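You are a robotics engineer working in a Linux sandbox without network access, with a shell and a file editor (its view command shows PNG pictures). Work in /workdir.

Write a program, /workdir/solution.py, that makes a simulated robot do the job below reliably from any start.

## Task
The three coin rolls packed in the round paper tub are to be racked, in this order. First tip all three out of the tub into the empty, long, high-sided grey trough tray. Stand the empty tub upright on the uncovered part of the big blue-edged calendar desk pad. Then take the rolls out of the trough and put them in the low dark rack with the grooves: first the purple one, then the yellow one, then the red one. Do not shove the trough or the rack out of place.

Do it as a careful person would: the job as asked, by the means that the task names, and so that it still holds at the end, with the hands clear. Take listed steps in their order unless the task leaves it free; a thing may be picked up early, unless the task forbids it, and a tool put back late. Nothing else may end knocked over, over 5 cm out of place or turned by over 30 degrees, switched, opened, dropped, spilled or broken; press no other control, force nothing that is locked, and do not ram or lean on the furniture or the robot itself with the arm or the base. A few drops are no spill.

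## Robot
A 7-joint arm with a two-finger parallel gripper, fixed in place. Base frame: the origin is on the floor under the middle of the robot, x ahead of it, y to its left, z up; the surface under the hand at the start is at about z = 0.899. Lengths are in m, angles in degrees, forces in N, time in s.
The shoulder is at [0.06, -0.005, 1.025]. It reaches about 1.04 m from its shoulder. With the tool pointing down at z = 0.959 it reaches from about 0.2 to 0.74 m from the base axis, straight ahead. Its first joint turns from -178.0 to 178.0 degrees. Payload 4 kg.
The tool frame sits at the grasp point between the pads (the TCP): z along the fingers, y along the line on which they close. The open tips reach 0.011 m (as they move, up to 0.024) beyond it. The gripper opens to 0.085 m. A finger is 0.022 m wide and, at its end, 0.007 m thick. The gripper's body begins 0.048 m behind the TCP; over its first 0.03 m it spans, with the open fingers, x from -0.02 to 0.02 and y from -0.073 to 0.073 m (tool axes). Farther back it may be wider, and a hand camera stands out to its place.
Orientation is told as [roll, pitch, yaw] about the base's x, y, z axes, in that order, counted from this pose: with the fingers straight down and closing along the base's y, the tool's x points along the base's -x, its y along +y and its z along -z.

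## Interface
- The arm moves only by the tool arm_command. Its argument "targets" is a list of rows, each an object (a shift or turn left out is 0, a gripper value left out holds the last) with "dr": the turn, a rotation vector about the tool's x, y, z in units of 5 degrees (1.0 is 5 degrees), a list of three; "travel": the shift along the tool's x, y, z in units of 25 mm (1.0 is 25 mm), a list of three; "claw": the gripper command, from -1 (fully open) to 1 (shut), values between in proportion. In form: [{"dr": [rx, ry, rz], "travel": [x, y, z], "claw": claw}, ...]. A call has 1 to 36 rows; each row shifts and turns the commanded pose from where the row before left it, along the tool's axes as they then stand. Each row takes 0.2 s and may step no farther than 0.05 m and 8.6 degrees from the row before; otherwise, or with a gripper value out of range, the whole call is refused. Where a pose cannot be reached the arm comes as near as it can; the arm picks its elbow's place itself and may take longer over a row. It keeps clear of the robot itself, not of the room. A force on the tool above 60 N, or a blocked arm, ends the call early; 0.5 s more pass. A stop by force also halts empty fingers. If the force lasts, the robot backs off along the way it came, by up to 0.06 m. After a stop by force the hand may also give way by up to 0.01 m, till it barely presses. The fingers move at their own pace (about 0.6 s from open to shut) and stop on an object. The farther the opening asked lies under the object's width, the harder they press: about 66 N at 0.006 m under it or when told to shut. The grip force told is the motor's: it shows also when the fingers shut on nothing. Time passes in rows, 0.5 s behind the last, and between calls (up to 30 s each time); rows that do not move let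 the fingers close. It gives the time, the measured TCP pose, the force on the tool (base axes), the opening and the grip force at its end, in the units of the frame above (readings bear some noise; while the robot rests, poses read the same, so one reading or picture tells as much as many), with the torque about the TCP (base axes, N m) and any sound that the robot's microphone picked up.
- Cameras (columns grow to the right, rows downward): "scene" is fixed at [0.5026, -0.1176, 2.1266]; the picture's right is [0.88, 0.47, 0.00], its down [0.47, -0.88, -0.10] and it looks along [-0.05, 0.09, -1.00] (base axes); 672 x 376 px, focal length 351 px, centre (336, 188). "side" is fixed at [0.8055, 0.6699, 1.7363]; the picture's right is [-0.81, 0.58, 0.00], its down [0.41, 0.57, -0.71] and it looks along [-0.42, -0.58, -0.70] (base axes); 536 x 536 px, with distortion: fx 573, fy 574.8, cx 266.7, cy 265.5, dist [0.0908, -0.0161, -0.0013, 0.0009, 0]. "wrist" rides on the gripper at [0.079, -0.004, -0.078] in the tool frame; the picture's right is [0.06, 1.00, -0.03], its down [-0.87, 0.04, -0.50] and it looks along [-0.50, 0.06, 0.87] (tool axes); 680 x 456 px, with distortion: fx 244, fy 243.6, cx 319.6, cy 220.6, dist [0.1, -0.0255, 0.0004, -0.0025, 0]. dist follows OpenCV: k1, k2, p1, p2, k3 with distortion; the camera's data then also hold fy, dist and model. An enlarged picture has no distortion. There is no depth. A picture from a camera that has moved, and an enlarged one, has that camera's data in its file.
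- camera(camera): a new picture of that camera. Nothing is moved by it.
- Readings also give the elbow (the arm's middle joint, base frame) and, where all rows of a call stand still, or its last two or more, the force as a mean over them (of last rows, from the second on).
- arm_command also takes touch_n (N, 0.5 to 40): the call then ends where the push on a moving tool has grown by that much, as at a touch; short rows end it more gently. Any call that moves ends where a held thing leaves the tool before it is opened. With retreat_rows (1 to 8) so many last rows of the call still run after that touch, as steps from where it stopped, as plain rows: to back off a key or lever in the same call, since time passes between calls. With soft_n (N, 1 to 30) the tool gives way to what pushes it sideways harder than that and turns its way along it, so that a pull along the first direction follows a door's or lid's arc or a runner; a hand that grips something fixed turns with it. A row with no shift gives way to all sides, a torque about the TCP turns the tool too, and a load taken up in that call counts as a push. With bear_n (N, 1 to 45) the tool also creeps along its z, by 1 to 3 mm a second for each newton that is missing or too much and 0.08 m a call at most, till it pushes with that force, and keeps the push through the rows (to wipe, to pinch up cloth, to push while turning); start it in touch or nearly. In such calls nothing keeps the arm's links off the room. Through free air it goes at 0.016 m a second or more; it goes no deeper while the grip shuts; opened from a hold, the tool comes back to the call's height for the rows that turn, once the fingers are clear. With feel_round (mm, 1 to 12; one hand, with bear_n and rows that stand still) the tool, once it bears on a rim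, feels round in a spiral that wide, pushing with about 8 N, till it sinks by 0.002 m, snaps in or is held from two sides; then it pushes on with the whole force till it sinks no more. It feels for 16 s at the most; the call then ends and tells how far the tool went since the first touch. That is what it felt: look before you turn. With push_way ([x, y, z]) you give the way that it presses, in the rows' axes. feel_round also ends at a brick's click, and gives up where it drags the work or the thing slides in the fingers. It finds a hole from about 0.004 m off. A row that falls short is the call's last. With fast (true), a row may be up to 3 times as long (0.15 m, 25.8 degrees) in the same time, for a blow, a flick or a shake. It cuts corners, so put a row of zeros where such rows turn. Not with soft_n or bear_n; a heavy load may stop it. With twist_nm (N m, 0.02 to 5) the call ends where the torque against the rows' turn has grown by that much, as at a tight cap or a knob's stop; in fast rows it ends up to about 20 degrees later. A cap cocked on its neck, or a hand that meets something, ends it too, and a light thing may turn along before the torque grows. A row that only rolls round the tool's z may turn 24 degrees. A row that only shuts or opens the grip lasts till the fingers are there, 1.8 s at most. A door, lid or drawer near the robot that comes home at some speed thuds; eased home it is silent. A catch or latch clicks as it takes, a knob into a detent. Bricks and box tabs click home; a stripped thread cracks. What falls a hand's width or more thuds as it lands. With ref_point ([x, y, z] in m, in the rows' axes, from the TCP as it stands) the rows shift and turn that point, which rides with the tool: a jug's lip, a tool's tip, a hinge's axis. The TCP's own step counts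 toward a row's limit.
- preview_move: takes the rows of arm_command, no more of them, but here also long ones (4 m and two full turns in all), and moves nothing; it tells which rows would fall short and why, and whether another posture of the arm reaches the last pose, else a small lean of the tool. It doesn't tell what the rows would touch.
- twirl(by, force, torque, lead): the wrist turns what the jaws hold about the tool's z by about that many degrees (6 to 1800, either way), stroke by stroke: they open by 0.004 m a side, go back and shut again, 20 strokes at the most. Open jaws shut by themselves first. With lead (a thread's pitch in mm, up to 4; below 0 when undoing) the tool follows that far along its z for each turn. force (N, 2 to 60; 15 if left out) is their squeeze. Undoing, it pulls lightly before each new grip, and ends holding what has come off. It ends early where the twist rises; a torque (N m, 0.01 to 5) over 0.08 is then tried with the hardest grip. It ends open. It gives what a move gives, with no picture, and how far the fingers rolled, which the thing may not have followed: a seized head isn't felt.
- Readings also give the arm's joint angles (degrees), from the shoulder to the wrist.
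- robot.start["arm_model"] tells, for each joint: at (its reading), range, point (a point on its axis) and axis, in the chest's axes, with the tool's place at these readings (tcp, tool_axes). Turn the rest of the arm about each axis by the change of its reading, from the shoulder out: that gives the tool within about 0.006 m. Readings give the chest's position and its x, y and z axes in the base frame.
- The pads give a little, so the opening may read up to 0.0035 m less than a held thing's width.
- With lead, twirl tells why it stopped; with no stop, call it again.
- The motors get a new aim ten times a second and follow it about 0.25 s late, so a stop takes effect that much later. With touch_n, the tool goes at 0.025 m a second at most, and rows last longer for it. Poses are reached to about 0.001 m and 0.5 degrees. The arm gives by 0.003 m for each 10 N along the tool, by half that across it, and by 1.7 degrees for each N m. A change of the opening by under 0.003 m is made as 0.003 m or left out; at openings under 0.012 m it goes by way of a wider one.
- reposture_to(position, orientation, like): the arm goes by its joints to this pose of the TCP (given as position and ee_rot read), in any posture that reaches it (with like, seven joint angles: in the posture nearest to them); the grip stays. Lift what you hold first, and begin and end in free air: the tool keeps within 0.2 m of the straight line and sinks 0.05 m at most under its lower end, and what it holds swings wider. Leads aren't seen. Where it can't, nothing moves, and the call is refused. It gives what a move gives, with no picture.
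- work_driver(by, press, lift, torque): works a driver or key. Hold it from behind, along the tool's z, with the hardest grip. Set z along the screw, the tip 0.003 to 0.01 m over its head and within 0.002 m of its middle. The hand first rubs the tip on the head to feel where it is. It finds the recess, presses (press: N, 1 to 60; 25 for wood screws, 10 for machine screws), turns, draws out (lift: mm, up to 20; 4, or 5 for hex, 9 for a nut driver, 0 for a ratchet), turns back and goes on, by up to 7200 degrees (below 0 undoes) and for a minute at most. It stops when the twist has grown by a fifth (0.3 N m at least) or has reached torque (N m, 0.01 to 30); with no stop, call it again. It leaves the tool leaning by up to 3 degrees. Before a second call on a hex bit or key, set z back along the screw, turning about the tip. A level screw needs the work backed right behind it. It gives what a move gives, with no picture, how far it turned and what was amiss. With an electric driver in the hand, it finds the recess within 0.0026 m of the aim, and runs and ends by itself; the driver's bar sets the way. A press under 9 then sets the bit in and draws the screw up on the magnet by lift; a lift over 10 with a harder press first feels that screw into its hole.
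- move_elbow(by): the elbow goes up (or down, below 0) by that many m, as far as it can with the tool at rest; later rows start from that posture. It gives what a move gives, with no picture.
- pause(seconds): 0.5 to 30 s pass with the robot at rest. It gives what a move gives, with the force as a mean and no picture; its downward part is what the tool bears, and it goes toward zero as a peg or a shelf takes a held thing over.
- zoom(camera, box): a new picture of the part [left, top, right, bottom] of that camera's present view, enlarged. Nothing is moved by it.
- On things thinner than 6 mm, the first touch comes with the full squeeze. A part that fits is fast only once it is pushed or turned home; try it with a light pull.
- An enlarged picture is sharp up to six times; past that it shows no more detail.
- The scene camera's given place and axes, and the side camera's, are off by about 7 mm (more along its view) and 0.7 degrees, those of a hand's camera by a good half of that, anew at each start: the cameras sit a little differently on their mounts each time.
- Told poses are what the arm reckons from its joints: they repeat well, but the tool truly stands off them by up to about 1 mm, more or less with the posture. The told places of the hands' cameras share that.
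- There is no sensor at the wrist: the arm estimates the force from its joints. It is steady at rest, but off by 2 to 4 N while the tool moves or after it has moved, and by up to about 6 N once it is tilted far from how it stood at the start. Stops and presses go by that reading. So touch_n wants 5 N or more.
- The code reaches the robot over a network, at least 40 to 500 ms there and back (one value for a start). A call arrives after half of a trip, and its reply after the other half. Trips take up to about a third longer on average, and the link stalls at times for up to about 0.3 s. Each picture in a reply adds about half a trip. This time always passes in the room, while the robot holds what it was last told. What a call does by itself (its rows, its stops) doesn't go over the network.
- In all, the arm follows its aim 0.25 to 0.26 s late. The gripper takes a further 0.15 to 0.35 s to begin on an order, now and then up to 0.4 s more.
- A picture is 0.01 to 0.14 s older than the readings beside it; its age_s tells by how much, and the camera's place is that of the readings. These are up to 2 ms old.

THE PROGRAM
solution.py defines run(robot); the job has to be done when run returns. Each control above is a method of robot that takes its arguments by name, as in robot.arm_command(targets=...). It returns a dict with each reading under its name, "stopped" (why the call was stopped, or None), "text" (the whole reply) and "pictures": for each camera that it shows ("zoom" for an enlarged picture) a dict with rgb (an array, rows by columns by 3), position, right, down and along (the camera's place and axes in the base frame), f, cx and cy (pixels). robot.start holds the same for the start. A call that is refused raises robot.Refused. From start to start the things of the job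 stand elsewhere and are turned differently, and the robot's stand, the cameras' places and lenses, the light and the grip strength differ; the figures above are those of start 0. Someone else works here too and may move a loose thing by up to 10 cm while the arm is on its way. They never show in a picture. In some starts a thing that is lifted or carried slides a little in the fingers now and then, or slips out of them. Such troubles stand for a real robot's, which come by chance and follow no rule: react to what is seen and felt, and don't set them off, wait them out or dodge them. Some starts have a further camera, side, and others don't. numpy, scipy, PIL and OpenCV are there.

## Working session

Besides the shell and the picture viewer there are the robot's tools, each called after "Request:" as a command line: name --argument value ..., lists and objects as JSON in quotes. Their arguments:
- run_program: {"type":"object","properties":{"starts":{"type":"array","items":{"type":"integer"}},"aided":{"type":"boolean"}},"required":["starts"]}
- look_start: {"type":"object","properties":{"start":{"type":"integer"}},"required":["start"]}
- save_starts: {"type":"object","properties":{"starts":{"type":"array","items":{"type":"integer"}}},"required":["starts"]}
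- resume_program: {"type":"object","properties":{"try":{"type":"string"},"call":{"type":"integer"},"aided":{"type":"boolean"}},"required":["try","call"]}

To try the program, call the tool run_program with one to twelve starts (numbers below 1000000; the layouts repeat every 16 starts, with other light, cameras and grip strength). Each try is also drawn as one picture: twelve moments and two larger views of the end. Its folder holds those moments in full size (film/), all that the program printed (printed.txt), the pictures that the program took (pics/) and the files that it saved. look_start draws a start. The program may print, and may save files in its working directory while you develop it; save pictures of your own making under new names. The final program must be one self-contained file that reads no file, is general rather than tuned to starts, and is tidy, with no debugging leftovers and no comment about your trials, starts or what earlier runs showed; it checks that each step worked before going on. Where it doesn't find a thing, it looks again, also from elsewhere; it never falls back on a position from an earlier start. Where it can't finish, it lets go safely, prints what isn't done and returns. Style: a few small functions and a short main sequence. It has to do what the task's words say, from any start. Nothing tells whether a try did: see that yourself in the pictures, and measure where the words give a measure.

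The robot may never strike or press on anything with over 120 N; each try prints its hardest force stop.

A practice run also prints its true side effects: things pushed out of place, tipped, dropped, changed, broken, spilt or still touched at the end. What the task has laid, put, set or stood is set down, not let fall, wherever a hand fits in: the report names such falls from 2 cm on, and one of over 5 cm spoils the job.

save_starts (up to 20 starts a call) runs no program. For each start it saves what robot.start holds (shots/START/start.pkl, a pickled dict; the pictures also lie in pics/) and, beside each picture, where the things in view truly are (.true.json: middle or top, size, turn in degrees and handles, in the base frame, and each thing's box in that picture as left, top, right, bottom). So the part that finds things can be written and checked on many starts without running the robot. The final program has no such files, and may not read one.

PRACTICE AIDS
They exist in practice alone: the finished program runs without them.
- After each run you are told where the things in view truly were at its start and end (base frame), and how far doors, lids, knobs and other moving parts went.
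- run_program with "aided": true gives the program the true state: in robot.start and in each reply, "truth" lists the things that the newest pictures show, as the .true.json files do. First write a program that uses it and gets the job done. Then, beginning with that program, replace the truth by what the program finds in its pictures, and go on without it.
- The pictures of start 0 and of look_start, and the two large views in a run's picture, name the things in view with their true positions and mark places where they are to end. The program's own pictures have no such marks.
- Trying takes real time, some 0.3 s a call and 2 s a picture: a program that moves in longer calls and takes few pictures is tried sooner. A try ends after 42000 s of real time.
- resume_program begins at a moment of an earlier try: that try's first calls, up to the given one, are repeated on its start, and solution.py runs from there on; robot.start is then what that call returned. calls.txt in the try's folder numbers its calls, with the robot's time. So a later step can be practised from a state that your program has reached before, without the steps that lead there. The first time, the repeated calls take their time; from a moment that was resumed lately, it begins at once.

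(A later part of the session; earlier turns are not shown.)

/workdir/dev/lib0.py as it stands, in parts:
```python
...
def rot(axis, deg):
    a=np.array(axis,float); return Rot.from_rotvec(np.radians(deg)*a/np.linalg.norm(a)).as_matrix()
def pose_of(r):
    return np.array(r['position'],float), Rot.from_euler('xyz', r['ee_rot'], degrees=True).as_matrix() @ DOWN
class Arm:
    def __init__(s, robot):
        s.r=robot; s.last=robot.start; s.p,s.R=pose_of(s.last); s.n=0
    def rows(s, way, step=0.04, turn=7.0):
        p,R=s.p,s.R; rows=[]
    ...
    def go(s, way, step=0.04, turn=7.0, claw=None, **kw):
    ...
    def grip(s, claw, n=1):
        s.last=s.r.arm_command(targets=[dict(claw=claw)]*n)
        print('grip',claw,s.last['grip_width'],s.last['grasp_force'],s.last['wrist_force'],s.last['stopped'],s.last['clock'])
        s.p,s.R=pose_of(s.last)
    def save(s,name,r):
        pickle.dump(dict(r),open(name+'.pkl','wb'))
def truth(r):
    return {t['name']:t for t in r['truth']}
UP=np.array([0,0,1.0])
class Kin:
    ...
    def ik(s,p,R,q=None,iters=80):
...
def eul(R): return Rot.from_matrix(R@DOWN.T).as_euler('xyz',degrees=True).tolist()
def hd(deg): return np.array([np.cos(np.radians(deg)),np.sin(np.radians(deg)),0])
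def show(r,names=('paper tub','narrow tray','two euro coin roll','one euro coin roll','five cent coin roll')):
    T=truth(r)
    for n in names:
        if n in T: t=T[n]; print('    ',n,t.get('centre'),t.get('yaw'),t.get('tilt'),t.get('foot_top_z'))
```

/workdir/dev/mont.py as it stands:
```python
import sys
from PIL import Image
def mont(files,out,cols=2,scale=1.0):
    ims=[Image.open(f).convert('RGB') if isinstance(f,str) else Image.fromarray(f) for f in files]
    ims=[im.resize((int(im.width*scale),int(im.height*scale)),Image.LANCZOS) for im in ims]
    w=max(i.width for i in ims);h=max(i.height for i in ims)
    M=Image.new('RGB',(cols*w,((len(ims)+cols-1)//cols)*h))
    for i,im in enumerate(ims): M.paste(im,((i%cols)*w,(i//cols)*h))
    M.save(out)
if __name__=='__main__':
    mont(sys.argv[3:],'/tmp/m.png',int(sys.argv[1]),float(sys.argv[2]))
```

Request:
run_program --starts '[3]' --aided true

```text
start 3: the program ran to its end; ended at 52 s after 27 calls; force stops 0; side effects: none; picture: runs/003_start3/film.png
truly, at the start (base frame, m): paper tub middle [0.535, 0.14, 0.938], turned -99.0 degrees; narrow tray middle [0.482, -0.081, 0.927], turned -6.0 degrees; desk pad top [0.56, 0.327, 0.906], turned -95.0 degrees; two euro coin roll middle [0.553, 0.137, 0.92], turned 86.0 degrees; coin roll tray middle [0.416, -0.57, 0.912], turned 71.0 degrees; one euro coin roll middle [0.521, 0.142, 0.919], turned 81.0 degrees; five cent coin roll middle [0.535, 0.14, 0.936], turned -95.0 degrees; player card middle [0.626, -0.076, 0.951], turned -95.0 degrees; zero key middle [0.615, -0.188, 0.922], slid to -0.0 (shut 0.0, open 0.002); comma key middle [0.612, -0.216, 0.922], slid to -0.0 (shut 0.0, open 0.002); equals key middle [0.61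, -0.244, 0.922], slid to -0.0 (shut 0.0, open 0.002); player card middle [0.662, -0.079, 0.951], turned -95.0 degrees; plus key middle [0.607, -0.272, 0.922], slid to -0.0 (shut 0.0, open 0.002); one key middle [0.641, -0.19, 0.922], slid to -0.0 (shut 0.0, open 0.002); two key middle [0.638, -0.218, 0.922], slid to -0.0 (shut 0.0, open 0.002); three key middle [0.636, -0.246, 0.922], slid to -0.0 (shut 0.0, open 0.002)
truly, at the end (base frame, m): paper tub middle [0.535, 0.136, 0.938], turned -102.0 degrees; narrow tray middle [0.482, -0.081, 0.927], turned -6.0 degrees; desk pad top [0.56, 0.327, 0.906], turned -95.0 degrees; two euro coin roll middle [0.554, 0.133, 0.92], turned 83.0 degrees; coin roll tray middle [0.416, -0.57, 0.912], turned 71.0 degrees; one euro coin roll middle [0.52, 0.141, 0.919], turned 77.0 degrees; five cent coin roll middle [0.536, 0.142, 0.935], turned -99.0 degrees; player card middle [0.626, -0.076, 0.951], turned -95.0 degrees; ok key middle [0.664, 0.03, 0.936], slid to -0.0 (shut 0.0, open 0.002); pay out key middle [0.669, 0.082, 0.936], slid to -0.0 (shut 0.0, open 0.002); player card middle [0.662, -0.079, 0.951], turned -95.0 degrees; plus ten key middle [0.702, 0.027, 0.936], slid to -0.0 (shut 0.0, open 0.002); player card middle [0.697, -0.083, 0.951], turned -95.0 degrees; plus five key middle [0.707, 0.079, 0.936], slid to -0.0 (shut 0.0, open 0.002); zero key middle [0.615, -0.188, 0.922], slid to -0.0 (shut 0.0, open 0.002); card rack middle [0.695, -0.082, 0.916], turned -95.0 degrees
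truly, parts that move: zero key slides from 0 (shut) to 2 (open) mm: -0 at the start, -0 to -0 on the way, -0 at the end; comma key slides from 0 (shut) to 2 (open) mm: -0 at the start, -0 to -0 on the way, -0 at the end; equals key slides from 0 (shut) to 2 (open) mm: -0 at the start, -0 to -0 on the way, -0 at the end; plus key slides from 0 (shut) to 2 (open) mm: -0 at the start, -0 to -0 on the way, -0 at the end; one key slides from 0 (shut) to 2 (open) mm: -0 at the start, -0 to -0 on the way, -0 at the end; two key slides from 0 (shut) to 2 (open) mm: -0 at the start, -0 to -0 on the way, -0 at the end; three key slides from 0 (shut) to 2 (open) mm: -0 at the start, -0 to -0 on the way, -0 at the end; pay out key slides from 0 (shut) to 2 (open) mm: -0 at the start, -0 to -0 on the way, -0 at the end
0.52, 0.141, 0.919] 77.0 0 [0.907, 0.93]
     five cent coin roll [0.536, 0.142, 0.935] -99.0 9 [0.921, 0.949]
go err mm [ 0.7  0.  -0.6] deg 0.15 t 37.6 F [-0.1, -0.8, -0.7] M [0.25, -0.09, 0.1] w 0.0 49.7 q [-33.9, 38.3, 19.2, 102.8, -53.3, 98.7, 152.5] []
tilt 105
     paper tub [0.535, 0.136, 0.938] -102.0 0 [0.903, 0.972]
     narrow tray [0.482, -0.081, 0.927] -6.0 0 [0.903, 0.952]
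     two euro coin roll [0.554, 0.133, 0.92] 83.0 1 [0.907, 0.933]
     one euro coin roll [0.52, 0.141, 0.919] 77.0 0 [0.907, 0.93]
     five cent coin roll [0.536, 0.142, 0.935] -99.0 9 [0.921, 0.949]
go err mm [-0.2  0.1  0.6] deg 0.34 t 39.7 F [-0.3, 0.0, 0.5] M [0.16, -0.18, 0.12] w 0.0 49.5 q [-44.7, 44.4, 7.1, 100.2, -52.4, 100.8, 152.3] []
tilt 115
     paper tub [0.535, 0.136, 0.938] -102.0 0 [0.903, 0.972]
     narrow tray [0.482, -0.081, 0.927] -6.0 0 [0.903, 0.952]
     two euro coin roll [0.554, 0.133, 0.92] 83.0 1 [0.907, 0.933]
     one euro coin roll [0.52, 0.141, 0.919] 77.0 0 [0.907, 0.93]
     five cent coin roll [0.536, 0.142, 0.935] -99.0 9 [0.921, 0.949]
go err mm [0.2 1.5 3. ] deg 0.72 t 41.8 F [-0.9, 1.7, 7.0] M [-0.18, 0.16, -0.02] w 0.0 49.8 q [-54.9, 50.8, -7.1, 97.6, -50.3, 100.5, 147.9] []
tilt 125
     paper tub [0.535, 0.136, 0.938] -102.0 0 [0.903, 0.972]
     narrow tray [0.482, -0.081, 0.927] -6.0 0 [0.903, 0.952]
     two euro coin roll [0.554, 0.133, 0.92] 83.0 1 [0.907, 0.933]
     one euro coin roll [0.52, 0.141, 0.919] 77.0 0 [0.907, 0.93]
     five cent coin roll [0.536, 0.142, 0.935] -99.0 9 [0.921, 0.949]
go err mm [-0.6 -1.8 -2.9] deg 0.61 t 43.9 F [-1.2, -2.2, -0.1] M [0.22, -0.21, -0.02] w 0.0 49.8 q [-58.5, 46.7, -12.2, 96.7, -50.7, 102.8, 141.6] []
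     paper tub [0.535, 0.136, 0.938] -102.0 0 [0.903, 0.972]
     narrow tray [0.482, -0.081, 0.927] -6.0 0 [0.903, 0.952]
     two euro coin roll [0.554, 0.133, 0.92] 83.0 1 [0.907, 0.933]
     one euro coin roll [0.52, 0.141, 0.919] 77.0 0 [0.907, 0.93]
     five cent coin roll [0.536, 0.142, 0.935] -99.0 9 [0.921, 0.949]
go err mm [0.9 0.  0.5] deg 0.37 t 52.2 F [2.2, -1.3, -0.9] M [0.06, 0.23, -0.3] w 0.0 49.9 q [15.2, 22.6, -21.8, 92.2, 40.3, 93.4, 36.4] []
     paper tub [0.535, 0.136, 0.938] -102.0 0 [0.903, 0.972]
     narrow tray [0.482, -0.081, 0.927] -6.0 0 [0.903, 0.952]
     two euro coin roll [0.554, 0.133, 0.92] 83.0 1 [0.907, 0.933]
     one euro coin roll [0.52, 0.141, 0.919] 77.0 0 [0.907, 0.93]
     five cent coin roll [0.536, 0.142, 0.935] -99.0 9 [0.921, 0.949]
```

```bash
cd /workdir/runs/003_start3; grep -v "^     [ntof]" printed.txt | head -14 | cut -c1-220; ls pics; cd pics;  python3 /workdir/dev/mont.py 2 1 $(ls *.png | sed -n '4,7p')
```

```text
grip 0.45 0.0235 0.0 [0.0, 0.0, 0.1] None 1.6
repost [ 16.  -2.  -0. 116.  17.  27. 145.] 4.575063271439559e-16 [23.2, -1.8, 7.0, 116.2, 18.3, 26.8, 143.5] None 17.6
go err mm [-0.1 -0.2  0.8] deg 0.39 t 18.6 F [2.3, -0.2, 0.3] M [0.17, 0.39, 0.09] w 0.0235 0.0 q [22.7, 3.8, 8.6, 125.1, 26.8, 12.5, 135.2] []
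go err mm [-0.3 -0.6 -0.5] deg 0.17 t 20.5 F [4.2, -0.9, 1.2] M [0.23, 0.52, 0.24] w 0.0235 0.1 q [34.9, 7.6, 21.4, 129.0, 45.3, 5.7, 114.9] []
     paper tub [0.535, 0.14, 0.938] -99.0 0 [0.903, 0.972]
grip 1 0.0055 59.3 [1.7, -0.4, 3.2] None 22.0
     paper tub [0.535, 0.14, 0.938] -99.0 1 [0.903, 0.973]
STOPPED stopped in row 5: the held thing left the tool; the commanded pose is now the measured one
go err mm [ -0.2   0.7 -25.3] deg 0.54 t 23.7 F [2.2, -0.8, 2.9] M [0.18, 0.48, 0.13] w 0.0 50.0 q [23.6, 2.0, 8.3, 123.1, 24.6, 16.1, 136.5] []
     paper tub [0.535, 0.136, 0.938] -102.0 0 [0.903, 0.972]
pour dir -96.0 along
go err mm [ 0.1  0.2 -0.3] deg 0.18 t 27.7 F [2.3, -2.9, 0.1] M [0.4, 0.3, -0.18] w 0.0 49.6 q [40.4, 20.7, 13.6, 93.6, 31.4, 85.9, 46.8] []
go err mm [-0.1 -0.   0.9] deg 0.3 t 31.6 F [1.6, 1.5, 1.0] M [-0.11, 0.17, 0.11] w 0.0 49.3 q [-14.0, 17.2, 22.3, 106.7, -40.2, 76.0, 130.5] []
     paper tub [0.535, 0.136, 0.938] -102.0 0 [0.903, 0.972]
000_scene.json
000_scene.png
000_side.json
000_side.png
000_wrist.json
000_wrist.png
006_wrist.json
006_wrist.png
008_wrist.json
008_wrist.png
011_side.json
011_side.png
015_side.json
015_side.png
017_wrist.json
017_wrist.png
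019_wrist.json
019_wrist.png
022_wrist.json
022_wrist.png
024_wrist.json
024_wrist.png
026_wrist.json
026_wrist.png
029_side.json
029_side.png
033_scene.json
033_scene.png
```

View /tmp/m.png

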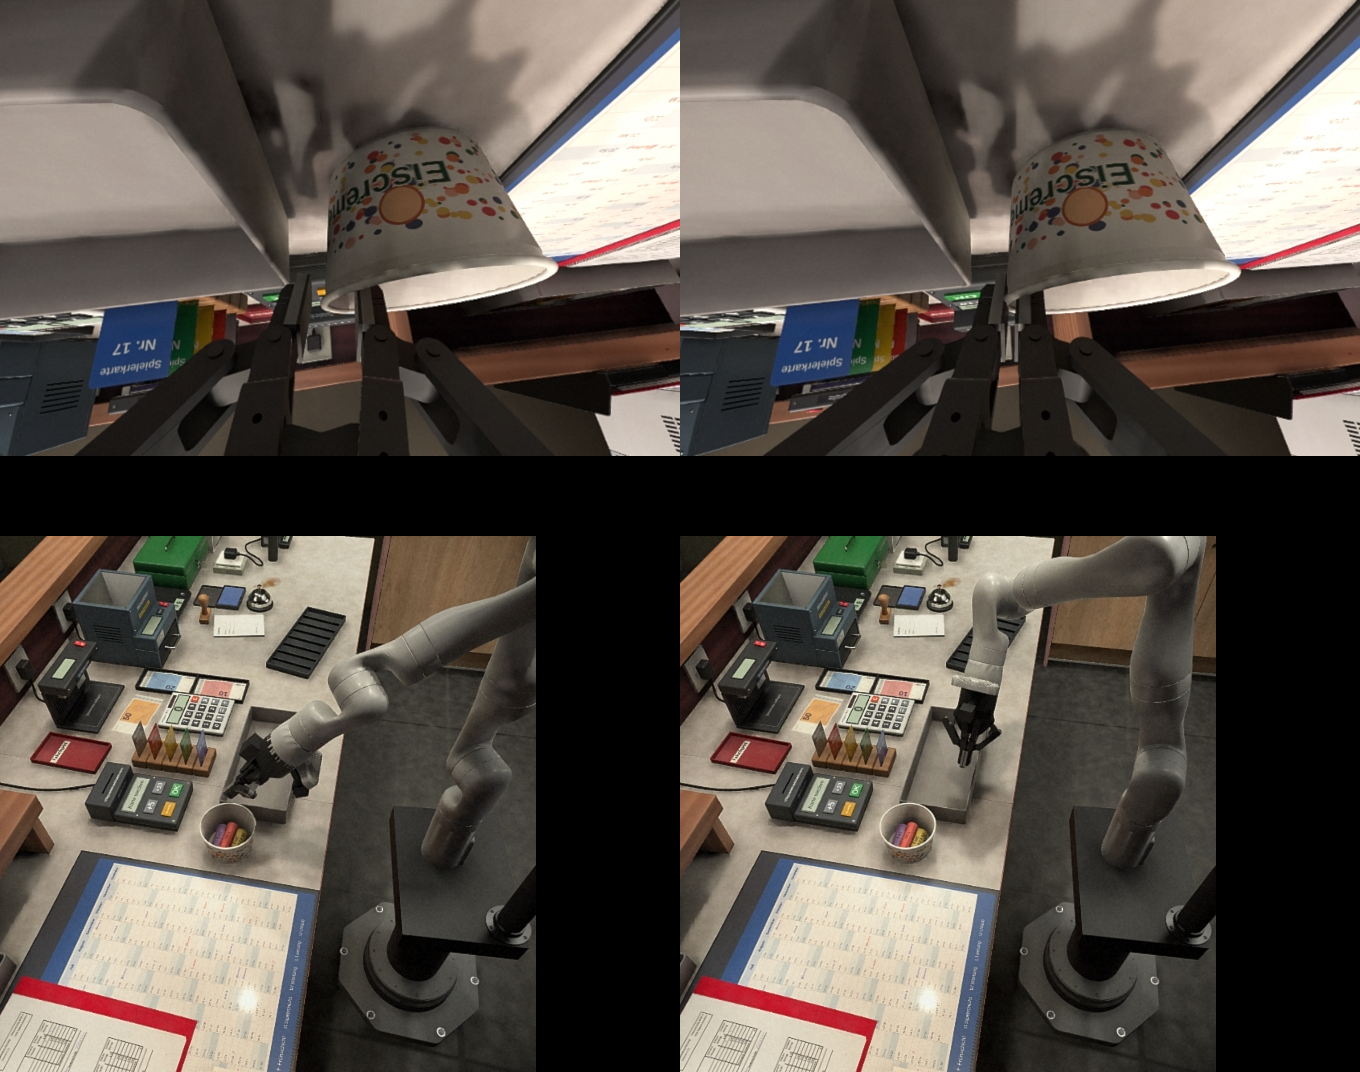

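```bash
cd /workdir/dev; cat >> lib0.py <<'EOF'
_log=open('log.txt','w')
def print(*a):
    _log.write(' '.join(str(x) for x in a)+'\n'); _log.flush()
def repost(a,K,p,R):
    q,e=K.ik(np.array(p),R)
    r=a.r.reposture_to(position=list(map(float,p)),orientation=eul(R),like=np.degrees(q).tolist()); a.last=r; a.p,a.R=pose_of(r)
    print('repost',np.round(np.degrees(q)),e,r['joint angles'],r['stopped'],r['clock'])
def pinch(rim,uy,al,be,D,rad=0.049,side=-90):
    u=hd(uy); n=hd(uy+side); al=np.radians(al); be=np.radians(be)
    w=UP*np.cos(be)+n*np.sin(be)
    z=u*np.sin(al)-w*np.cos(al); x=-u*np.cos(al)-w*np.sin(al); R=np.c_[x,np.cross(z,x),z]
    lo=-D*np.tan(al); hi=min(0.022*np.cos(al),D/max(np.tan(al),1e-6)) if D<0.022*np.sin(al) else 0.022*np.cos(al)
    K=rim+rad*n-D*w-0.5*(lo+hi)*u
    return K-0.011*x-0.024*z,R,w
EOF
cat > e3.py <<'EOF'
def run(robot):
    a=Arm(robot); T=truth(robot.start); K=Kin(robot.start)
    z0=T['paper tub']['foot_top_z'][0]
    a.grip(0.5); first=True
    for al,be,D in [(0,7,0.02),(0,7,0.035),(20,7,0.03),(40,7,0.028),(40,7,0.04),(40,0,0.03),(40,7,0.017)]:
        tub=np.array(truth(a.last)['paper tub']['centre']); rim=np.array([tub[0],tub[1],z0+0.069])
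        ry=(truth(a.last)['two euro coin roll']['yaw'])%180-90
        tcp,R,w=pinch(rim,ry-90,al,be,D)
        print('=====',al,be,D)
        if first: repost(a,K,tcp+0.10*UP,R); first=False
        a.go([(tcp+0.05*w,R)])
        a.go([(tcp,R)],step=0.01,touch_n=8)
        a.grip(1); show(a.last,['paper tub'])
        for h in [0.005,0.012,0.018]:
            a.go([(tcp+h*UP,R)]); show(a.last,['paper tub'])
        r=robot.pause(seconds=2); show(r,['paper tub'])
        r=robot.camera(camera='wrist'); show(r,['paper tub'])
        a.go([(tcp+0.001*UP,R)],step=0.005,touch_n=10)
        a.grip(0.5)
        a.go([(tcp+0.05*w,R)]); show(a.last,['paper tub'])
EOF
cat lib0.py e3.py > ../solution.py
```

```text
(no output)
```

Request:
run_program --starts '[2]' --aided true

```text
start 2: the program ran to its end; ended at 104 s after 79 calls; force stops 0; side effects: none; picture: runs/004_start2/film.png
truly, at the start (base frame, m): paper tub middle [0.537, 0.134, 0.925], turned -85.0 degrees; narrow tray middle [0.483, -0.114, 0.914], turned 5.0 degrees; desk pad top [0.545, 0.324, 0.893], turned -89.0 degrees; two euro coin roll middle [0.551, 0.135, 0.907], turned 95.0 degrees; coin roll tray middle [0.496, -0.624, 0.899], turned 108.0 degrees; one euro coin roll middle [0.524, 0.132, 0.906], turned 95.0 degrees; five cent coin roll middle [0.535, 0.133, 0.925], turned -85.0 degrees; pay out key middle [0.679, 0.091, 0.923], slid to -0.0 (shut 0.0, open 0.002); ok key middle [0.68, 0.039, 0.923], slid to -0.0 (shut 0.0, open 0.002); plus five key middle [0.717, 0.091, 0.923], slid to -0.0 (shut 0.0, open 0.002); plus ten key middle [0.718, 0.039, 0.923], slid to -0.0 (shut 0.0, open 0.002); player card middle [0.63, -0.094, 0.938], turned -79.0 degrees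; player card middle [0.666, -0.087, 0.938], turned -79.0 degrees
truly, at the end (base frame, m): paper tub middle [0.512, 0.127, 0.925], turned -90.0 degrees; narrow tray middle [0.483, -0.114, 0.914], turned 5.0 degrees; desk pad top [0.545, 0.324, 0.893], turned -89.0 degrees; two euro coin roll middle [0.531, 0.127, 0.907], turned 89.0 degrees; coin roll tray middle [0.496, -0.624, 0.899], turned 108.0 degrees; one euro coin roll middle [0.494, 0.128, 0.906], turned 87.0 degrees; five cent coin roll middle [0.511, 0.126, 0.92], turned -92.0 degrees; pay out key middle [0.679, 0.091, 0.923], slid to -0.0 (shut 0.0, open 0.002); ok key middle [0.68, 0.039, 0.923], slid to -0.0 (shut 0.0, open 0.002); plus five key middle [0.717, 0.091, 0.923], slid to -0.0 (shut 0.0, open 0.002); plus ten key middle [0.718, 0.039, 0.923], slid to -0.0 (shut 0.0, open 0.002); player card middle [0.63, -0.094, 0.938], turned -79.0 degrees; player card middle [0.666, -0.087, 0.938], turned -79.0 degrees; card terminal middle [0.747, 0.066, 0.918], turned -89.0 degrees; player card middle [0.701, -0.08, 0.938], turned -79.0 degrees; card rack middle [0.699, -0.081, 0.903], turned -79.0 degrees
truly, parts that move: pay out key slides from 0 (shut) to 2 (open) mm: -0 at the start, -0 to -0 on the way, -0 at the end; ok key slides from 0 (shut) to 2 (open) mm: -0 at the start, -0 to -0 on the way, -0 at the end; plus five key slides from 0 (shut) to 2 (open) mm: -0 at the start, -0 to -0 on the way, -0 at the end; plus ten key slides from 0 (shut) to 2 (open) mm: -0 at the start, -0 to -0 on the way, -0 at the end
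```

```bash
cd /workdir/runs/004_start2; sed 's/ q \[.*//; s/go err mm//; s/paper tub//' log.txt | awk '/^ +\[0\./{printf "   ->%s\n",$0; next}{printf "\n%s",$0}' | grep -v '^$' | grep -E "\->|=====|STOP" | cut -c1-200
```

```text
===== 0 7 0.02
grip 1 0.0029 79.0 [-2.8, -1.3, 0.6] None 10.9   ->      [0.537, 0.134, 0.925] -85.0 0 [0.89, 0.959]
 [ 0.8  0.1 -2.8] deg 0.33 t 11.7 F [-0.4, -1.3, -7.3] M [0.07, 0.28, 0.01] w 0.0029 79.3   ->      [0.539, 0.134, 0.927] -85.0 0 [0.892, 0.962]
 [ 0.3 -0.2  3.1] deg 0.45 t 12.5 F [0.9, 0.2, -5.8] M [-0.11, 0.38, -0.03] w 0.0029 79.2   ->      [0.539, 0.134, 0.94] -84.0 0 [0.905, 0.975]
 [ 0.1 -0.3 -0.2] deg 0.55 t 13.3 F [0.6, -1.1, -5.7] M [0.11, 0.48, 0.0] w 0.0029 78.0   ->      [0.539, 0.133, 0.943] -85.0 0 [0.908, 0.978]
   ->      [0.539, 0.133, 0.943] -85.0 0 [0.908, 0.978]
   ->      [0.539, 0.133, 0.943] -85.0 0 [0.908, 0.978]
 [ 0.3 -0.7 -0.6] deg 0.3 t 20.6 F [1.2, -0.3, -0.7] M [-0.02, 0.28, -0.16] w 0.0208 0.1   ->      [0.515, 0.131, 0.925] -84.0 0 [0.89, 0.959]
===== 0 7 0.035
grip 1 0.0031 79.7 [-2.1, -0.4, 0.1] None 26.0   ->      [0.516, 0.131, 0.925] -84.0 0 [0.89, 0.959]
 [ 1.  -0.2 -2.4] deg 0.67 t 26.8 F [0.9, -1.5, -6.4] M [0.05, 0.53, -0.04] w 0.0031 79.7   ->      [0.517, 0.131, 0.927] -84.0 0 [0.891, 0.962]
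 [-0.7 -0.   1.7] deg 0.2 t 27.6 F [1.4, 1.0, -6.4] M [-0.25, 0.78, -0.08] w 0.0031 79.4   ->      [0.516, 0.131, 0.938] -84.0 0 [0.904, 0.973]
   -> [0.3 0.4 0.7] deg 0.7 t 28.5 F [0.1, -1.5, -8.0] M [0.08, 0.56, -0.14] w 0.0031 79.2
   ->      [0.517, 0.132, 0.944] -84.0 1 [0.908, 0.979]
   ->      [0.517, 0.132, 0.944] -84.0 1 [0.908, 0.979]
   ->      [0.517, 0.132, 0.944] -84.0 1 [0.908, 0.979]
 [-0.2  0.8 -0.4] deg 0.3 t 34.9 F [0.5, 0.7, -1.3] M [-0.16, 0.28, -0.02] w 0.0208 0.0   ->      [0.517, 0.131, 0.925] -85.0 0 [0.89, 0.959]
===== 20 7 0.03
grip 1 0.0047 80.9 [1.4, -2.1, 1.3] None 40.1   ->      [0.517, 0.13, 0.925] -86.0 1 [0.89, 0.96]
 [ 1.2  0.2 -1.5] deg 0.43 t 40.9 F [2.4, 0.3, -6.4] M [-0.15, 0.72, -0.28] w 0.0047 81.1   ->      [0.519, 0.131, 0.93] -86.0 1 [0.893, 0.966]
 [-1.7  0.2  2.4] deg 0.54 t 41.7 F [1.9, -0.9, -5.3] M [0.18, 0.65, -0.12] w 0.0047 81.4   ->      [0.517, 0.131, 0.941] -85.0 2 [0.904, 0.978]
 [ 0.4  0.1 -0.7] deg 0.39 t 42.5 F [1.0, -1.6, -6.0] M [0.1, 0.64, -0.27] w 0.0047 81.5   ->      [0.519, 0.131, 0.944] -86.0 2 [0.908, 0.98]
   ->      [0.518, 0.13, 0.944] -86.0 2 [0.908, 0.98]
   ->      [0.518, 0.13, 0.944] -86.0 2 [0.908, 0.98]
 [ 0.  -0.   0.1] deg 0.41 t 49.0 F [1.2, -1.5, 0.1] M [0.41, 0.49, -0.21] w 0.0208 0.1   ->      [0.518, 0.13, 0.925] -85.0 0 [0.89, 0.959]
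===== 40 7 0.028
grip 1 0.0065 83.7 [2.5, -0.2, 2.6] None 54.3   ->      [0.517, 0.13, 0.925] -86.0 1 [0.89, 0.961]
 [ 0.2 -0.4 -1.7] deg 0.34 t 55.1 F [1.1, -0.2, -6.6] M [-0.09, 0.69, -0.1] w 0.0065 83.5   ->      [0.518, 0.129, 0.929] -86.0 1 [0.893, 0.965]
 [-0.5  0.4  2.1] deg 0.33 t 55.9 F [1.2, -1.2, -5.3] M [0.15, 0.65, -0.14] w 0.0065 83.5   ->      [0.518, 0.13, 0.94] -86.0 2 [0.904, 0.977]
 [ 0.2  0.4 -0.2] deg 0.69 t 56.7 F [1.7, -1.6, -5.0] M [0.21, 0.74, -0.19] w 0.0065 83.5   ->      [0.519, 0.131, 0.944] -86.0 2 [0.908, 0.98]
   ->      [0.519, 0.13, 0.944] -86.0 2 [0.908, 0.98]
   ->      [0.519, 0.13, 0.944] -86.0 2 [0.908, 0.98]
 [-0.4  0.4 -0.2] deg 0.24 t 63.0 F [2.0, -0.5, 1.5] M [0.23, 0.52, -0.25] w 0.0208 0.1   ->      [0.518, 0.129, 0.925] -87.0 0 [0.89, 0.959]
===== 40 7 0.04
grip 1 0.0083 84.8 [3.0, -0.4, 0.8] None 67.8   ->      [0.517, 0.127, 0.925] -88.0 1 [0.89, 0.961]
 [-1.3  0.4 -2.6] deg 0.56 t 68.6 F [0.9, -1.6, -5.6] M [0.28, 0.6, -0.09] w 0.0083 84.3   ->      [0.516, 0.128, 0.927] -88.0 1 [0.892, 0.962]
 [1. 0. 3.] deg 0.49 t 69.4 F [1.6, -0.5, -4.5] M [0.2, 0.65, -0.28] w 0.0083 84.7   ->      [0.518, 0.128, 0.94] -88.0 1 [0.904, 0.976]
 [-0.  -0.2 -1.2] deg 0.55 t 70.2 F [1.7, -1.8, -5.4] M [0.3, 0.73, -0.25] w 0.0083 84.9   ->      [0.517, 0.127, 0.942] -88.0 2 [0.906, 0.979]
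   ->      [0.517, 0.127, 0.943] -88.0 2 [0.906, 0.979]
   ->      [0.517, 0.127, 0.943] -88.0 2 [0.906, 0.979]
 [ 0.   0.7 -0.5] deg 0.16 t 76.5 F [2.8, -1.8, -0.1] M [0.34, 0.45, -0.29] w 0.0208 0.0   ->      [0.517, 0.128, 0.925] -88.0 0 [0.89, 0.959]
===== 40 0 0.03
grip 1 0.0075 84.7 [3.1, 0.9, 1.0] None 81.3   ->      [0.517, 0.127, 0.925] -91.0 0 [0.89, 0.96]
 [ 0.1 -0.5 -1.4] deg 0.14 t 82.1 F [5.7, -0.7, -0.1] M [0.26, 0.21, -0.37] w 0.0075 84.5   ->      [0.515, 0.126, 0.926] -91.0 2 [0.889, 0.963]
 [-1.  -1.1 -1.6] deg 1.31 t 82.9 F [1.4, -1.3, -6.9] M [0.08, 0.61, -0.21] w 0.0073 84.3   ->      [0.511, 0.126, 0.929] -90.0 6 [0.89, 0.969]
 [-0.7  0.7  1.5] deg 0.49 t 83.7 F [1.4, 0.2, -3.8] M [0.25, 0.7, -0.24] w 0.0068 84.3   ->      [0.513, 0.128, 0.94] -90.0 4 [0.901, 0.979]
   ->      [0.513, 0.128, 0.94] -90.0 5 [0.901, 0.979]
   ->      [0.513, 0.128, 0.94] -90.0 5 [0.901, 0.979]
STOPPED stopped in row 4: the force on the tool changed by as much as was asked; the commanded pose now lies on the row's line, as far along as the tool got   -> [0.2 0.5 6.2] deg 1.02 t 88.0 F [1.3, 
 [-0.6 -0.5  0.4] deg 0.39 t 90.2 F [2.1, -1.3, -0.8] M [0.11, 0.47, -0.35] w 0.0208 0.0   ->      [0.511, 0.127, 0.925] -89.0 0 [0.89, 0.959]
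===== 40 7 0.017
grip 1 0.0044 81.3 [1.9, -1.1, 0.3] None 94.8   ->      [0.512, 0.127, 0.925] -91.0 1 [0.89, 0.96]
 [ 0.2  0.  -1.6] deg 0.33 t 95.6 F [1.3, -0.2, -5.3] M [0.07, 0.69, -0.38] w 0.0044 80.9   ->      [0.513, 0.128, 0.929] -90.0 1 [0.893, 0.965]
 [-0.5  0.3  2.6] deg 0.4 t 96.4 F [2.0, -1.0, -5.5] M [-0.01, 0.74, -0.29] w 0.0044 80.4   ->      [0.512, 0.128, 0.94] -90.0 2 [0.904, 0.977]
 [ 0.6 -0.5 -1.5] deg 0.29 t 97.2 F [1.0, -0.6, -4.7] M [0.07, 0.67, -0.27] w 0.0044 80.9   ->      [0.513, 0.127, 0.942] -90.0 1 [0.906, 0.978]
   ->      [0.513, 0.127, 0.942] -91.0 1 [0.906, 0.979]
   ->      [0.513, 0.127, 0.942] -91.0 1 [0.906, 0.979]
   -> [0.3 0.1 0.5] deg 0.32 t 101.3 F [1.8, -0.9, -4.7] M [0.18, 0.72, -0.02] w 0.0044 81.0
 [-0.2  0.2  0.1] deg 0.31 t 103.5 F [0.8, -0.7, 0.3] M [0.17, 0.25, 0.02] w 0.0208 0.1   ->      [0.512, 0.127, 0.925] -90.0 0 [0.89, 0.959]
```

```bash
cd /workdir/runs/004_start2; sed -n 14,22p log.txt | cut -c1-200; cd /workdir/dev; python3 - <<'EOF'
s=open('lib0.py').read()
s=s.replace("""        s.p,s.R=pose_of(s.last)
        print('go err mm',np.round((s.p-p)*1000,1),'deg',round(np.degrees(Rot.from_matrix(R.T@s.R).magnitude()),2),""","""        mp,mR=pose_of(s.last)
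        s.p,s.R=(mp,mR) if s.last['stopped'] else (p,R)
        print('go err mm',np.round((mp-p)*1000,1),'deg',round(np.degrees(Rot.from_matrix(R.T@mR).magnitude()),2),""")
s=s.replace("""s.last['clock'])
        s.p,s.R=pose_of(s.last)
    def save""","""s.last['clock'])
    def save""")
open('lib0.py','w').write(s)
EOF
sed -i 's/for h in \[0.005,0.012,0.018\]/for h in [0.006,0.018,0.04]/' e3.py;  cat lib0.py e3.py > ../solution.py
```

```text
     paper tub [0.539, 0.133, 0.943] -85.0 0 [0.908, 0.978]
     paper tub [0.539, 0.133, 0.943] -85.0 0 [0.908, 0.978]
go err mm [-0.3  0.8  0. ] deg 0.52 t 17.4 F [1.2, -1.0, -5.5] M [0.04, 0.56, 0.05] w 0.0029 78.7 q [17.0, 18.9, -1.4, 99.9, 2.8, 54.7, 74.9] []
grip 0.5 0.0208 0.1 [-2.0, -0.3, -0.9] None 18.8
go err mm [ 0.3 -0.7 -0.6] deg 0.3 t 20.6 F [1.2, -0.3, -0.7] M [-0.02, 0.28, -0.16] w 0.0208 0.1 q [16.3, 15.1, -1.9, 95.8, 2.3, 62.1, 75.8] []
     paper tub [0.515, 0.131, 0.925] -84.0 0 [0.89, 0.959]
===== 0 7 0.035
go err mm [-0.3  0.2  0.1] deg 0.24 t 21.4 F [0.7, -0.3, -1.5] M [0.0, 0.23, -0.06] w 0.0208 0.1 q [16.2, 13.3, -2.5, 101.0, 2.4, 58.8, 76.4] []
go err mm [ 0.7 -0.7  0.3] deg 0.22 t 24.8 F [-0.7, -0.7, 0.0] M [-0.05, 0.13, -0.07] w 0.0208 0.0 q [15.9, 17.5, -2.6, 105.3, 2.9, 50.4, 76.1] []
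```

Request:
run_program --starts '[3]' --aided true

```text
start 3: the program ran to its end; ended at 119 s after 79 calls; force stops 0; side effects: none; picture: runs/005_start3/film.png
truly, at the start (base frame, m): paper tub middle [0.535, 0.14, 0.938], turned -99.0 degrees; narrow tray middle [0.482, -0.081, 0.927], turned -6.0 degrees; desk pad top [0.56, 0.327, 0.906], turned -95.0 degrees; two euro coin roll middle [0.553, 0.137, 0.92], turned 86.0 degrees; coin roll tray middle [0.416, -0.57, 0.912], turned 71.0 degrees; one euro coin roll middle [0.521, 0.142, 0.919], turned 81.0 degrees; five cent coin roll middle [0.535, 0.14, 0.936], turned -95.0 degrees; player card middle [0.626, -0.076, 0.951], turned -95.0 degrees; zero key middle [0.615, -0.188, 0.922], slid to -0.0 (shut 0.0, open 0.002); comma key middle [0.612, -0.216, 0.922], slid to -0.0 (shut 0.0, open 0.002); equals key middle [0.61, -0.244, 0.922], slid to -0.0 (shut 0.0, open 0.002); player card middle [0.662, -0.079, 0.951], turned -95.0 degrees; plus key middle [0.607, -0.272, 0.922], slid to -0.0 (shut 0.0, open 0.002); one key middle [0.641, -0.19, 0.922], slid to -0.0 (shut 0.0, open 0.002); two key middle [0.638, -0.218, 0.922], slid to -0.0 (shut 0.0, open 0.002); three key middle [0.636, -0.246, 0.922], slid to -0.0 (shut 0.0, open 0.002)
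truly, at the end (base frame, m): paper tub middle [0.532, 0.137, 0.938], turned -99.0 degrees; narrow tray middle [0.482, -0.081, 0.927], turned -6.0 degrees; desk pad top [0.56, 0.327, 0.906], turned -95.0 degrees; two euro coin roll middle [0.551, 0.134, 0.92], turned 84.0 degrees; coin roll tray middle [0.416, -0.57, 0.912], turned 71.0 degrees; one euro coin roll middle [0.514, 0.14, 0.919], turned 80.0 degrees; five cent coin roll middle [0.531, 0.135, 0.933], turned -98.0 degrees; pay out key middle [0.669, 0.082, 0.936], slid to -0.0 (shut 0.0, open 0.002); ok key middle [0.664, 0.03, 0.936], slid to -0.0 (shut 0.0, open 0.002); plus five key middle [0.707, 0.079, 0.936], slid to -0.0 (shut 0.0, open 0.002); plus ten key middle [0.702, 0.027, 0.936], slid to -0.0 (shut 0.0, open 0.002); player card middle [0.626, -0.076, 0.951], turned -95.0 degrees; player card middle [0.662, -0.079, 0.951], turned -95.0 degrees; card terminal middle [0.735, 0.05, 0.931], turned -95.0 degrees; player card middle [0.697, -0.083, 0.951], turned -95.0 degrees; card rack middle [0.695, -0.082, 0.916], turned -95.0 degrees
truly, parts that move: zero key slides from 0 (shut) to 2 (open) mm: -0 at the start, -0 to -0 on the way, -0 at the end; comma key slides from 0 (shut) to 2 (open) mm: -0 at the start, -0 to -0 on the way, -0 at the end; equals key slides from 0 (shut) to 2 (open) mm: -0 at the start, -0 to -0 on the way, -0 at the end; plus key slides from 0 (shut) to 2 (open) mm: -0 at the start, -0 to -0 on the way, -0 at the end; one key slides from 0 (shut) to 2 (open) mm: -0 at the start, -0 to -0 on the way, -0 at the end; two key slides from 0 (shut) to 2 (open) mm: -0 at the start, -0 to -0 on the way, -0 at the end; three key slides from 0 (shut) to 2 (open) mm: -0 at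 the start, -0 to -0 on the way, -0 at the end; pay out key slides from 0 (shut) to 2 (open) mm: -0 at the start, -0 to -0 on the way, -0 at the end
```

```bash
cd /workdir/runs/005_start3; sed 's/ q \[.*//; s/go err mm//; s/paper tub//; s/ F \[.*\] w/ w/' log.txt | awk '/^ +\[0\./{printf "   ->%s\n",$0; next}{printf "\n%s",$0}' | grep -v '^$' | grep -E "\->|=====|STOP" | tr -s ' ' | cut -c1-160
```

```text
===== 0 7 0.02
 [ 0. -0.1 -0.1] deg 0.17 t 14.6 w 0.0215 0.0 -> [0.6 0. 0.1] deg 0.17 t 17.2 w 0.0215 0.0
grip 1 0.0045 58.3 [0.0, -0.9, 0.1] None 18.4 -> [0.537, 0.14, 0.938] -98.0 0 [0.903, 0.973]
 [ 0.3 0.4 -2. ] deg 0.58 t 19.4 w 0.0045 58.6 -> [0.536, 0.141, 0.941] -98.0 1 [0.906, 0.977]
 -> [0.2 0.2 0.4] deg 0.5 t 20.2 w 0.0045 57.8
 -> [0.536, 0.141, 0.956] -98.0 1 [0.921, 0.991]
 [ 0.2 -0.2 0. ] deg 0.42 t 21.1 w 0.0045 58.1 -> [0.536, 0.14, 0.978] -98.0 0 [0.943, 1.013]
 -> [0.537, 0.141, 0.978] -98.0 0 [0.943, 1.013]
 -> [0.537, 0.141, 0.978] -98.0 0 [0.943, 1.013]
 -> [0.3 0.2 0.3] deg 0.44 t 26.2 w 0.0045 58.2
grip 0.5 0.0208 0.1 [2.3, -0.1, 0.4] None 27.4 -> [0.1 0.4 0.4] deg 0.37 t 28.5 w 0.0208 0.1
 -> [0.536, 0.141, 0.938] -98.0 0 [0.903, 0.972]
===== 0 7 0.035
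grip 1 0.0045 58.2 [1.0, -1.5, 0.4] None 33.4 -> [0.538, 0.141, 0.938] -97.0 0 [0.903, 0.972]
 [-0.2 -0. -1.6] deg 0.73 t 34.3 w 0.0045 57.8 -> [0.537, 0.141, 0.941] -97.0 1 [0.906, 0.977]
 -> [0.3 0.5 1. ] deg 0.58 t 35.1 w 0.0045 57.6
 -> [0.538, 0.142, 0.956] -97.0 1 [0.92, 0.991]
 [ 0. -0.3 0.9] deg 0.33 t 36.0 w 0.0045 57.5 -> [0.538, 0.141, 0.978] -97.0 0 [0.943, 1.013]
 -> [0.538, 0.141, 0.978] -97.0 0 [0.943, 1.013]
 -> [0.538, 0.141, 0.978] -97.0 0 [0.943, 1.013]
grip 0.5 0.0208 0.0 [1.2, 0.6, -1.0] None 42.4 -> [0.3 0.1 1.4] deg 0.33 t 43.4 w 0.0208 0.1
 -> [0.538, 0.142, 0.938] -97.0 0 [0.903, 0.972]
===== 20 7 0.03
grip 1 0.0055 59.7 [2.2, 0.7, 0.7] None 48.5 -> [0.539, 0.141, 0.938] -98.0 0 [0.903, 0.972]
 [ 0.2 -0.5 -1.4] deg 0.54 t 49.4 w 0.0055 60.0 -> [0.539, 0.14, 0.942] -98.0 0 [0.907, 0.977]
 -> [0.2 0.4 0.9] deg 0.42 t 50.2 w 0.0055 59.3
 -> [0.539, 0.141, 0.956] -98.0 0 [0.921, 0.991]
 [-0.2 0.2 0.4] deg 0.36 t 51.1 w 0.0055 59.5 -> [0.539, 0.141, 0.978] -98.0 0 [0.943, 1.012]
 -> [0.539, 0.14, 0.978] -98.0 0 [0.943, 1.013]
 -> [0.539, 0.14, 0.978] -98.0 0 [0.943, 1.013]
 -> [0. 0.4 0.9] deg 0.17 t 56.2 w 0.0055 59.3
 [-0.2 1.1 1.5] deg 0.16 t 58.5 w 0.0208 0.1 -> [0.539, 0.141, 0.938] -98.0 0 [0.903, 0.972]
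===== 40 7 0.028
 [-0.4 0.8 1.8] deg 0.48 t 59.9 w 0.0208 0.0 -> [0. 0.7 0.4] deg 0.48 t 62.5 w 0.0208 0.1
grip 1 0.0073 61.4 [1.6, -0.9, -1.0] None 64.0 -> [0.539, 0.141, 0.938] -97.0 0 [0.903, 0.973]
 [-0.4 0.4 -1.6] deg 0.37 t 65.0 w 0.0073 61.7 -> [0.539, 0.141, 0.942] -97.0 0 [0.907, 0.977]
 [-0.3 0.2 0.9] deg 0.38 t 65.8 w 0.0073 61.6 -> [0.539, 0.141, 0.956] -97.0 0 [0.921, 0.992]
 [-0.1 0.6 -0.1] deg 0.37 t 66.7 w 0.0073 61.6 -> [0.539, 0.141, 0.978] -97.0 0 [0.943, 1.013]
 -> [0.539, 0.141, 0.978] -97.0 1 [0.943, 1.013]
 -> [0.539, 0.141, 0.978] -97.0 1 [0.943, 1.013]
 -> [0.1 0.5 0.7] deg 0.43 t 71.8 w 0.0067 61.2
grip 0.5 0.0208 0.1 [1.8, -2.4, 1.7] None 73.0 -> [0.3 0.8 0.8] deg 0.4 t 74.1 w 0.0208 0.1
 -> [0.539, 0.141, 0.938] -97.0 0 [0.903, 0.972]
===== 40 7 0.04
 [-0. 0.7 0.9] deg 0.37 t 74.9 w 0.0208 0.2 -> [0.5 0.3 0.4] deg 0.41 t 77.6 w 0.0208 0.0
grip 1 0.0092 61.5 [2.2, -1.5, 0.5] None 79.0 -> [0.538, 0.141, 0.938] -97.0 1 [0.903, 0.974]
 [-0.3 0.1 -0.8] deg 0.44 t 79.9 w 0.0092 61.6 -> [0.538, 0.14, 0.943] -97.0 1 [0.907, 0.978]
 [-0.1 0.4 0.7] deg 0.44 t 80.7 w 0.0092 61.3 -> [0.538, 0.141, 0.956] -97.0 1 [0.921, 0.992]
 [-0.3 0.2 0.1] deg 0.23 t 81.6 w 0.0092 61.7 -> [0.538, 0.141, 0.978] -97.0 1 [0.942, 1.014]
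 -> [0.538, 0.141, 0.978] -97.0 1 [0.942, 1.014]
 -> [0.538, 0.141, 0.978] -97.0 1 [0.942, 1.014]
 -> [0.4 0.5 0.7] deg 0.27 t 86.7 w 0.0092 61.7
 [-0.6 0.3 1.9] deg 0.39 t 89.0 w 0.0215 0.0 -> [0.538, 0.141, 0.938] -97.0 0 [0.903, 0.972]
===== 40 0 0.03
grip 1 0.008 61.5 [5.1, -0.9, 1.1] None 93.9 -> [0.538, 0.14, 0.938] -98.0 0 [0.903, 0.973]
 [-0.1 0. 0.7] deg 0.75 t 94.8 w 0.0075 61.8 -> [0.535, 0.14, 0.94] -97.0 4 [0.902, 0.979]
 [-0.3 -0.2 -1. ] deg 0.4 t 95.6 w 0.0073 61.7 -> [0.533, 0.14, 0.949] -97.0 6 [0.908, 0.99]
 [-0.5 -0.2 1.1] deg 0.32 t 96.5 w 0.0073 61.1 -> [0.533, 0.14, 0.973] -97.0 6 [0.932, 1.014]
 -> [0.533, 0.14, 0.972] -97.0 6 [0.931, 1.014]
 -> [0.533, 0.14, 0.972] -97.0 6 [0.931, 1.014]
STOPPED stopped in row 8: the force on the tool changed by as much as was asked; the commanded pose now lies on the row's line, as far along as the tool got
 [ 0.6 -0.1 -0.5] deg 0.7 t 104.1 w 0.0208 0.0 -> [0.531, 0.139, 0.938] -97.0 0 [0.903, 0.972]
===== 40 7 0.017
grip 1 0.0053 59.2 [2.4, -1.0, 1.3] None 109.2 -> [0.532, 0.138, 0.938] -99.0 0 [0.903, 0.973]
 [-0.3 -0.7 -2. ] deg 1.09 t 110.0 w 0.0053 59.5 -> [0.531, 0.138, 0.942] -99.0 0 [0.907, 0.977]
 [-0.4 -0.2 0.1] deg 0.62 t 110.9 w 0.0053 59.2 -> [0.532, 0.138, 0.956] -99.0 0 [0.921, 0.991]
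 [ 0.2 -0.4 -0.1] deg 0.7 t 111.7 w 0.0053 59.3 -> [0.532, 0.138, 0.978] -99.0 0 [0.943, 1.013]
 -> [0.532, 0.138, 0.978] -99.0 0 [0.943, 1.013]
 -> [0.532, 0.138, 0.978] -99.0 0 [0.943, 1.013]
 [-0.1 0.1 -0. ] deg 0.32 t 119.2 w 0.0208 0.1 -> [0.532, 0.137, 0.938] -99.0 0 [0.903, 0.972]
```

```bash
cd /workdir/dev; cat > e2.py <<'EOF'
MIS=MISVAL
def brief(r,tr,py,z0):
    T=truth(r); up=hd(py); sd=hd(py+90); out=[]
    for n in ('paper tub','two euro coin roll','one euro coin roll','five cent coin roll','narrow tray'):
        if n in T:
            t=T[n]; c=np.array(t['centre'])-tr
            out.append('%s(%d,%d,z%d y%d t%d)'%(n[:3],1000*c@up,1000*c@sd,1000*(t['centre'][2]-z0),(t['yaw']-py+90)%180-90,t['tilt']))
    print('  B',' '.join(out))
def run(robot):
    a=Arm(robot); T=truth(robot.start); K=Kin(robot.start)
    z0=T['paper tub']['foot_top_z'][0]
    a.grip(0.5)
    for att in range(3):
        T=truth(a.last); tub=np.array(T['paper tub']['centre'])
        uy=(T['two euro coin roll']['yaw'])%180-90-MIS
        tcp,R,w=pinch(np.array([tub[0],tub[1],z0+0.069]),uy,40,7,0.027)
        if att==0: repost(a,K,tcp+0.10*UP,R)
        T=truth(a.last); tub=np.array(T['paper tub']['centre']); rim=np.array([tub[0],tub[1],z0+0.069])
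        tcp,R,w=pinch(rim,uy,40,7,0.027)
        a.go([(tcp+0.04*w,R)])
        a.go([(tcp,R)],step=0.01,touch_n=8)
        a.grip(1)
        loc=lambda c,Q:(c+Q@(tcp-rim),Q@R)
        r=a.go([loc(rim+0.07*UP,np.eye(3))],step=0.015)
        if not r['stopped']: break
        a.grip(0.5); a.go([(tcp+0.1*UP,R)])
    T=truth(a.last); tr=np.array(T['narrow tray']['centre']); u=hd(uy)
    ty=T['narrow tray']['yaw']
    cands=[((ty+90*k+90+180)%360-180,k) for k in range(4)]
    py,k=min(cands,key=lambda c:abs(c[0]+100))
    print('  B pour dir',py,'along' if k%2==0 else 'across')
    Y=rot(UP,py-uy); up=hd(py); ax=np.cross(UP,up)
    back=0.04 if k%2==0 else 0.01
    lip=np.array([tr[0],tr[1],0])-back*up
    def at(t,h):
        Q=rot(ax,t)@Y
        L=lip+UP*(z0+h)
        return loc(L-Q@(0.052*u),Q)
    a.go([at(0,0.069+0.07)],step=0.025)
    r=a.go([at(30,0.09),at(60,0.06),at(75,0.04)],turn=5); brief(r,tr,py,z0)
    for t,h in [(85,0.03),(90,0.03),(95,0.03),(100,0.03),(105,0.03),(115,0.04),(125,0.055)]:
        r=a.go([at(t,h)],turn=2); print('  B tilt',t,r['wrist_force'],r['grip_width'],r['stopped'],[l for l in r['text'].split('\n') if 'sound' in l]); brief(r,tr,py,z0)
        if t in (95,115): r=robot.camera(camera='wrist'); robot.camera(camera='side')
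    a.go([at(125,0.1)],step=0.01)
    r=robot.pause(seconds=3); brief(r,tr,py,z0)
    r=a.go([at(60,0.12),at(0,0.069+0.075)]); brief(r,tr,py,z0)
EOF
(cat lib0.py; sed 's/MISVAL/0/' e2.py) > ../solution.py
```

```text
(no output)
```

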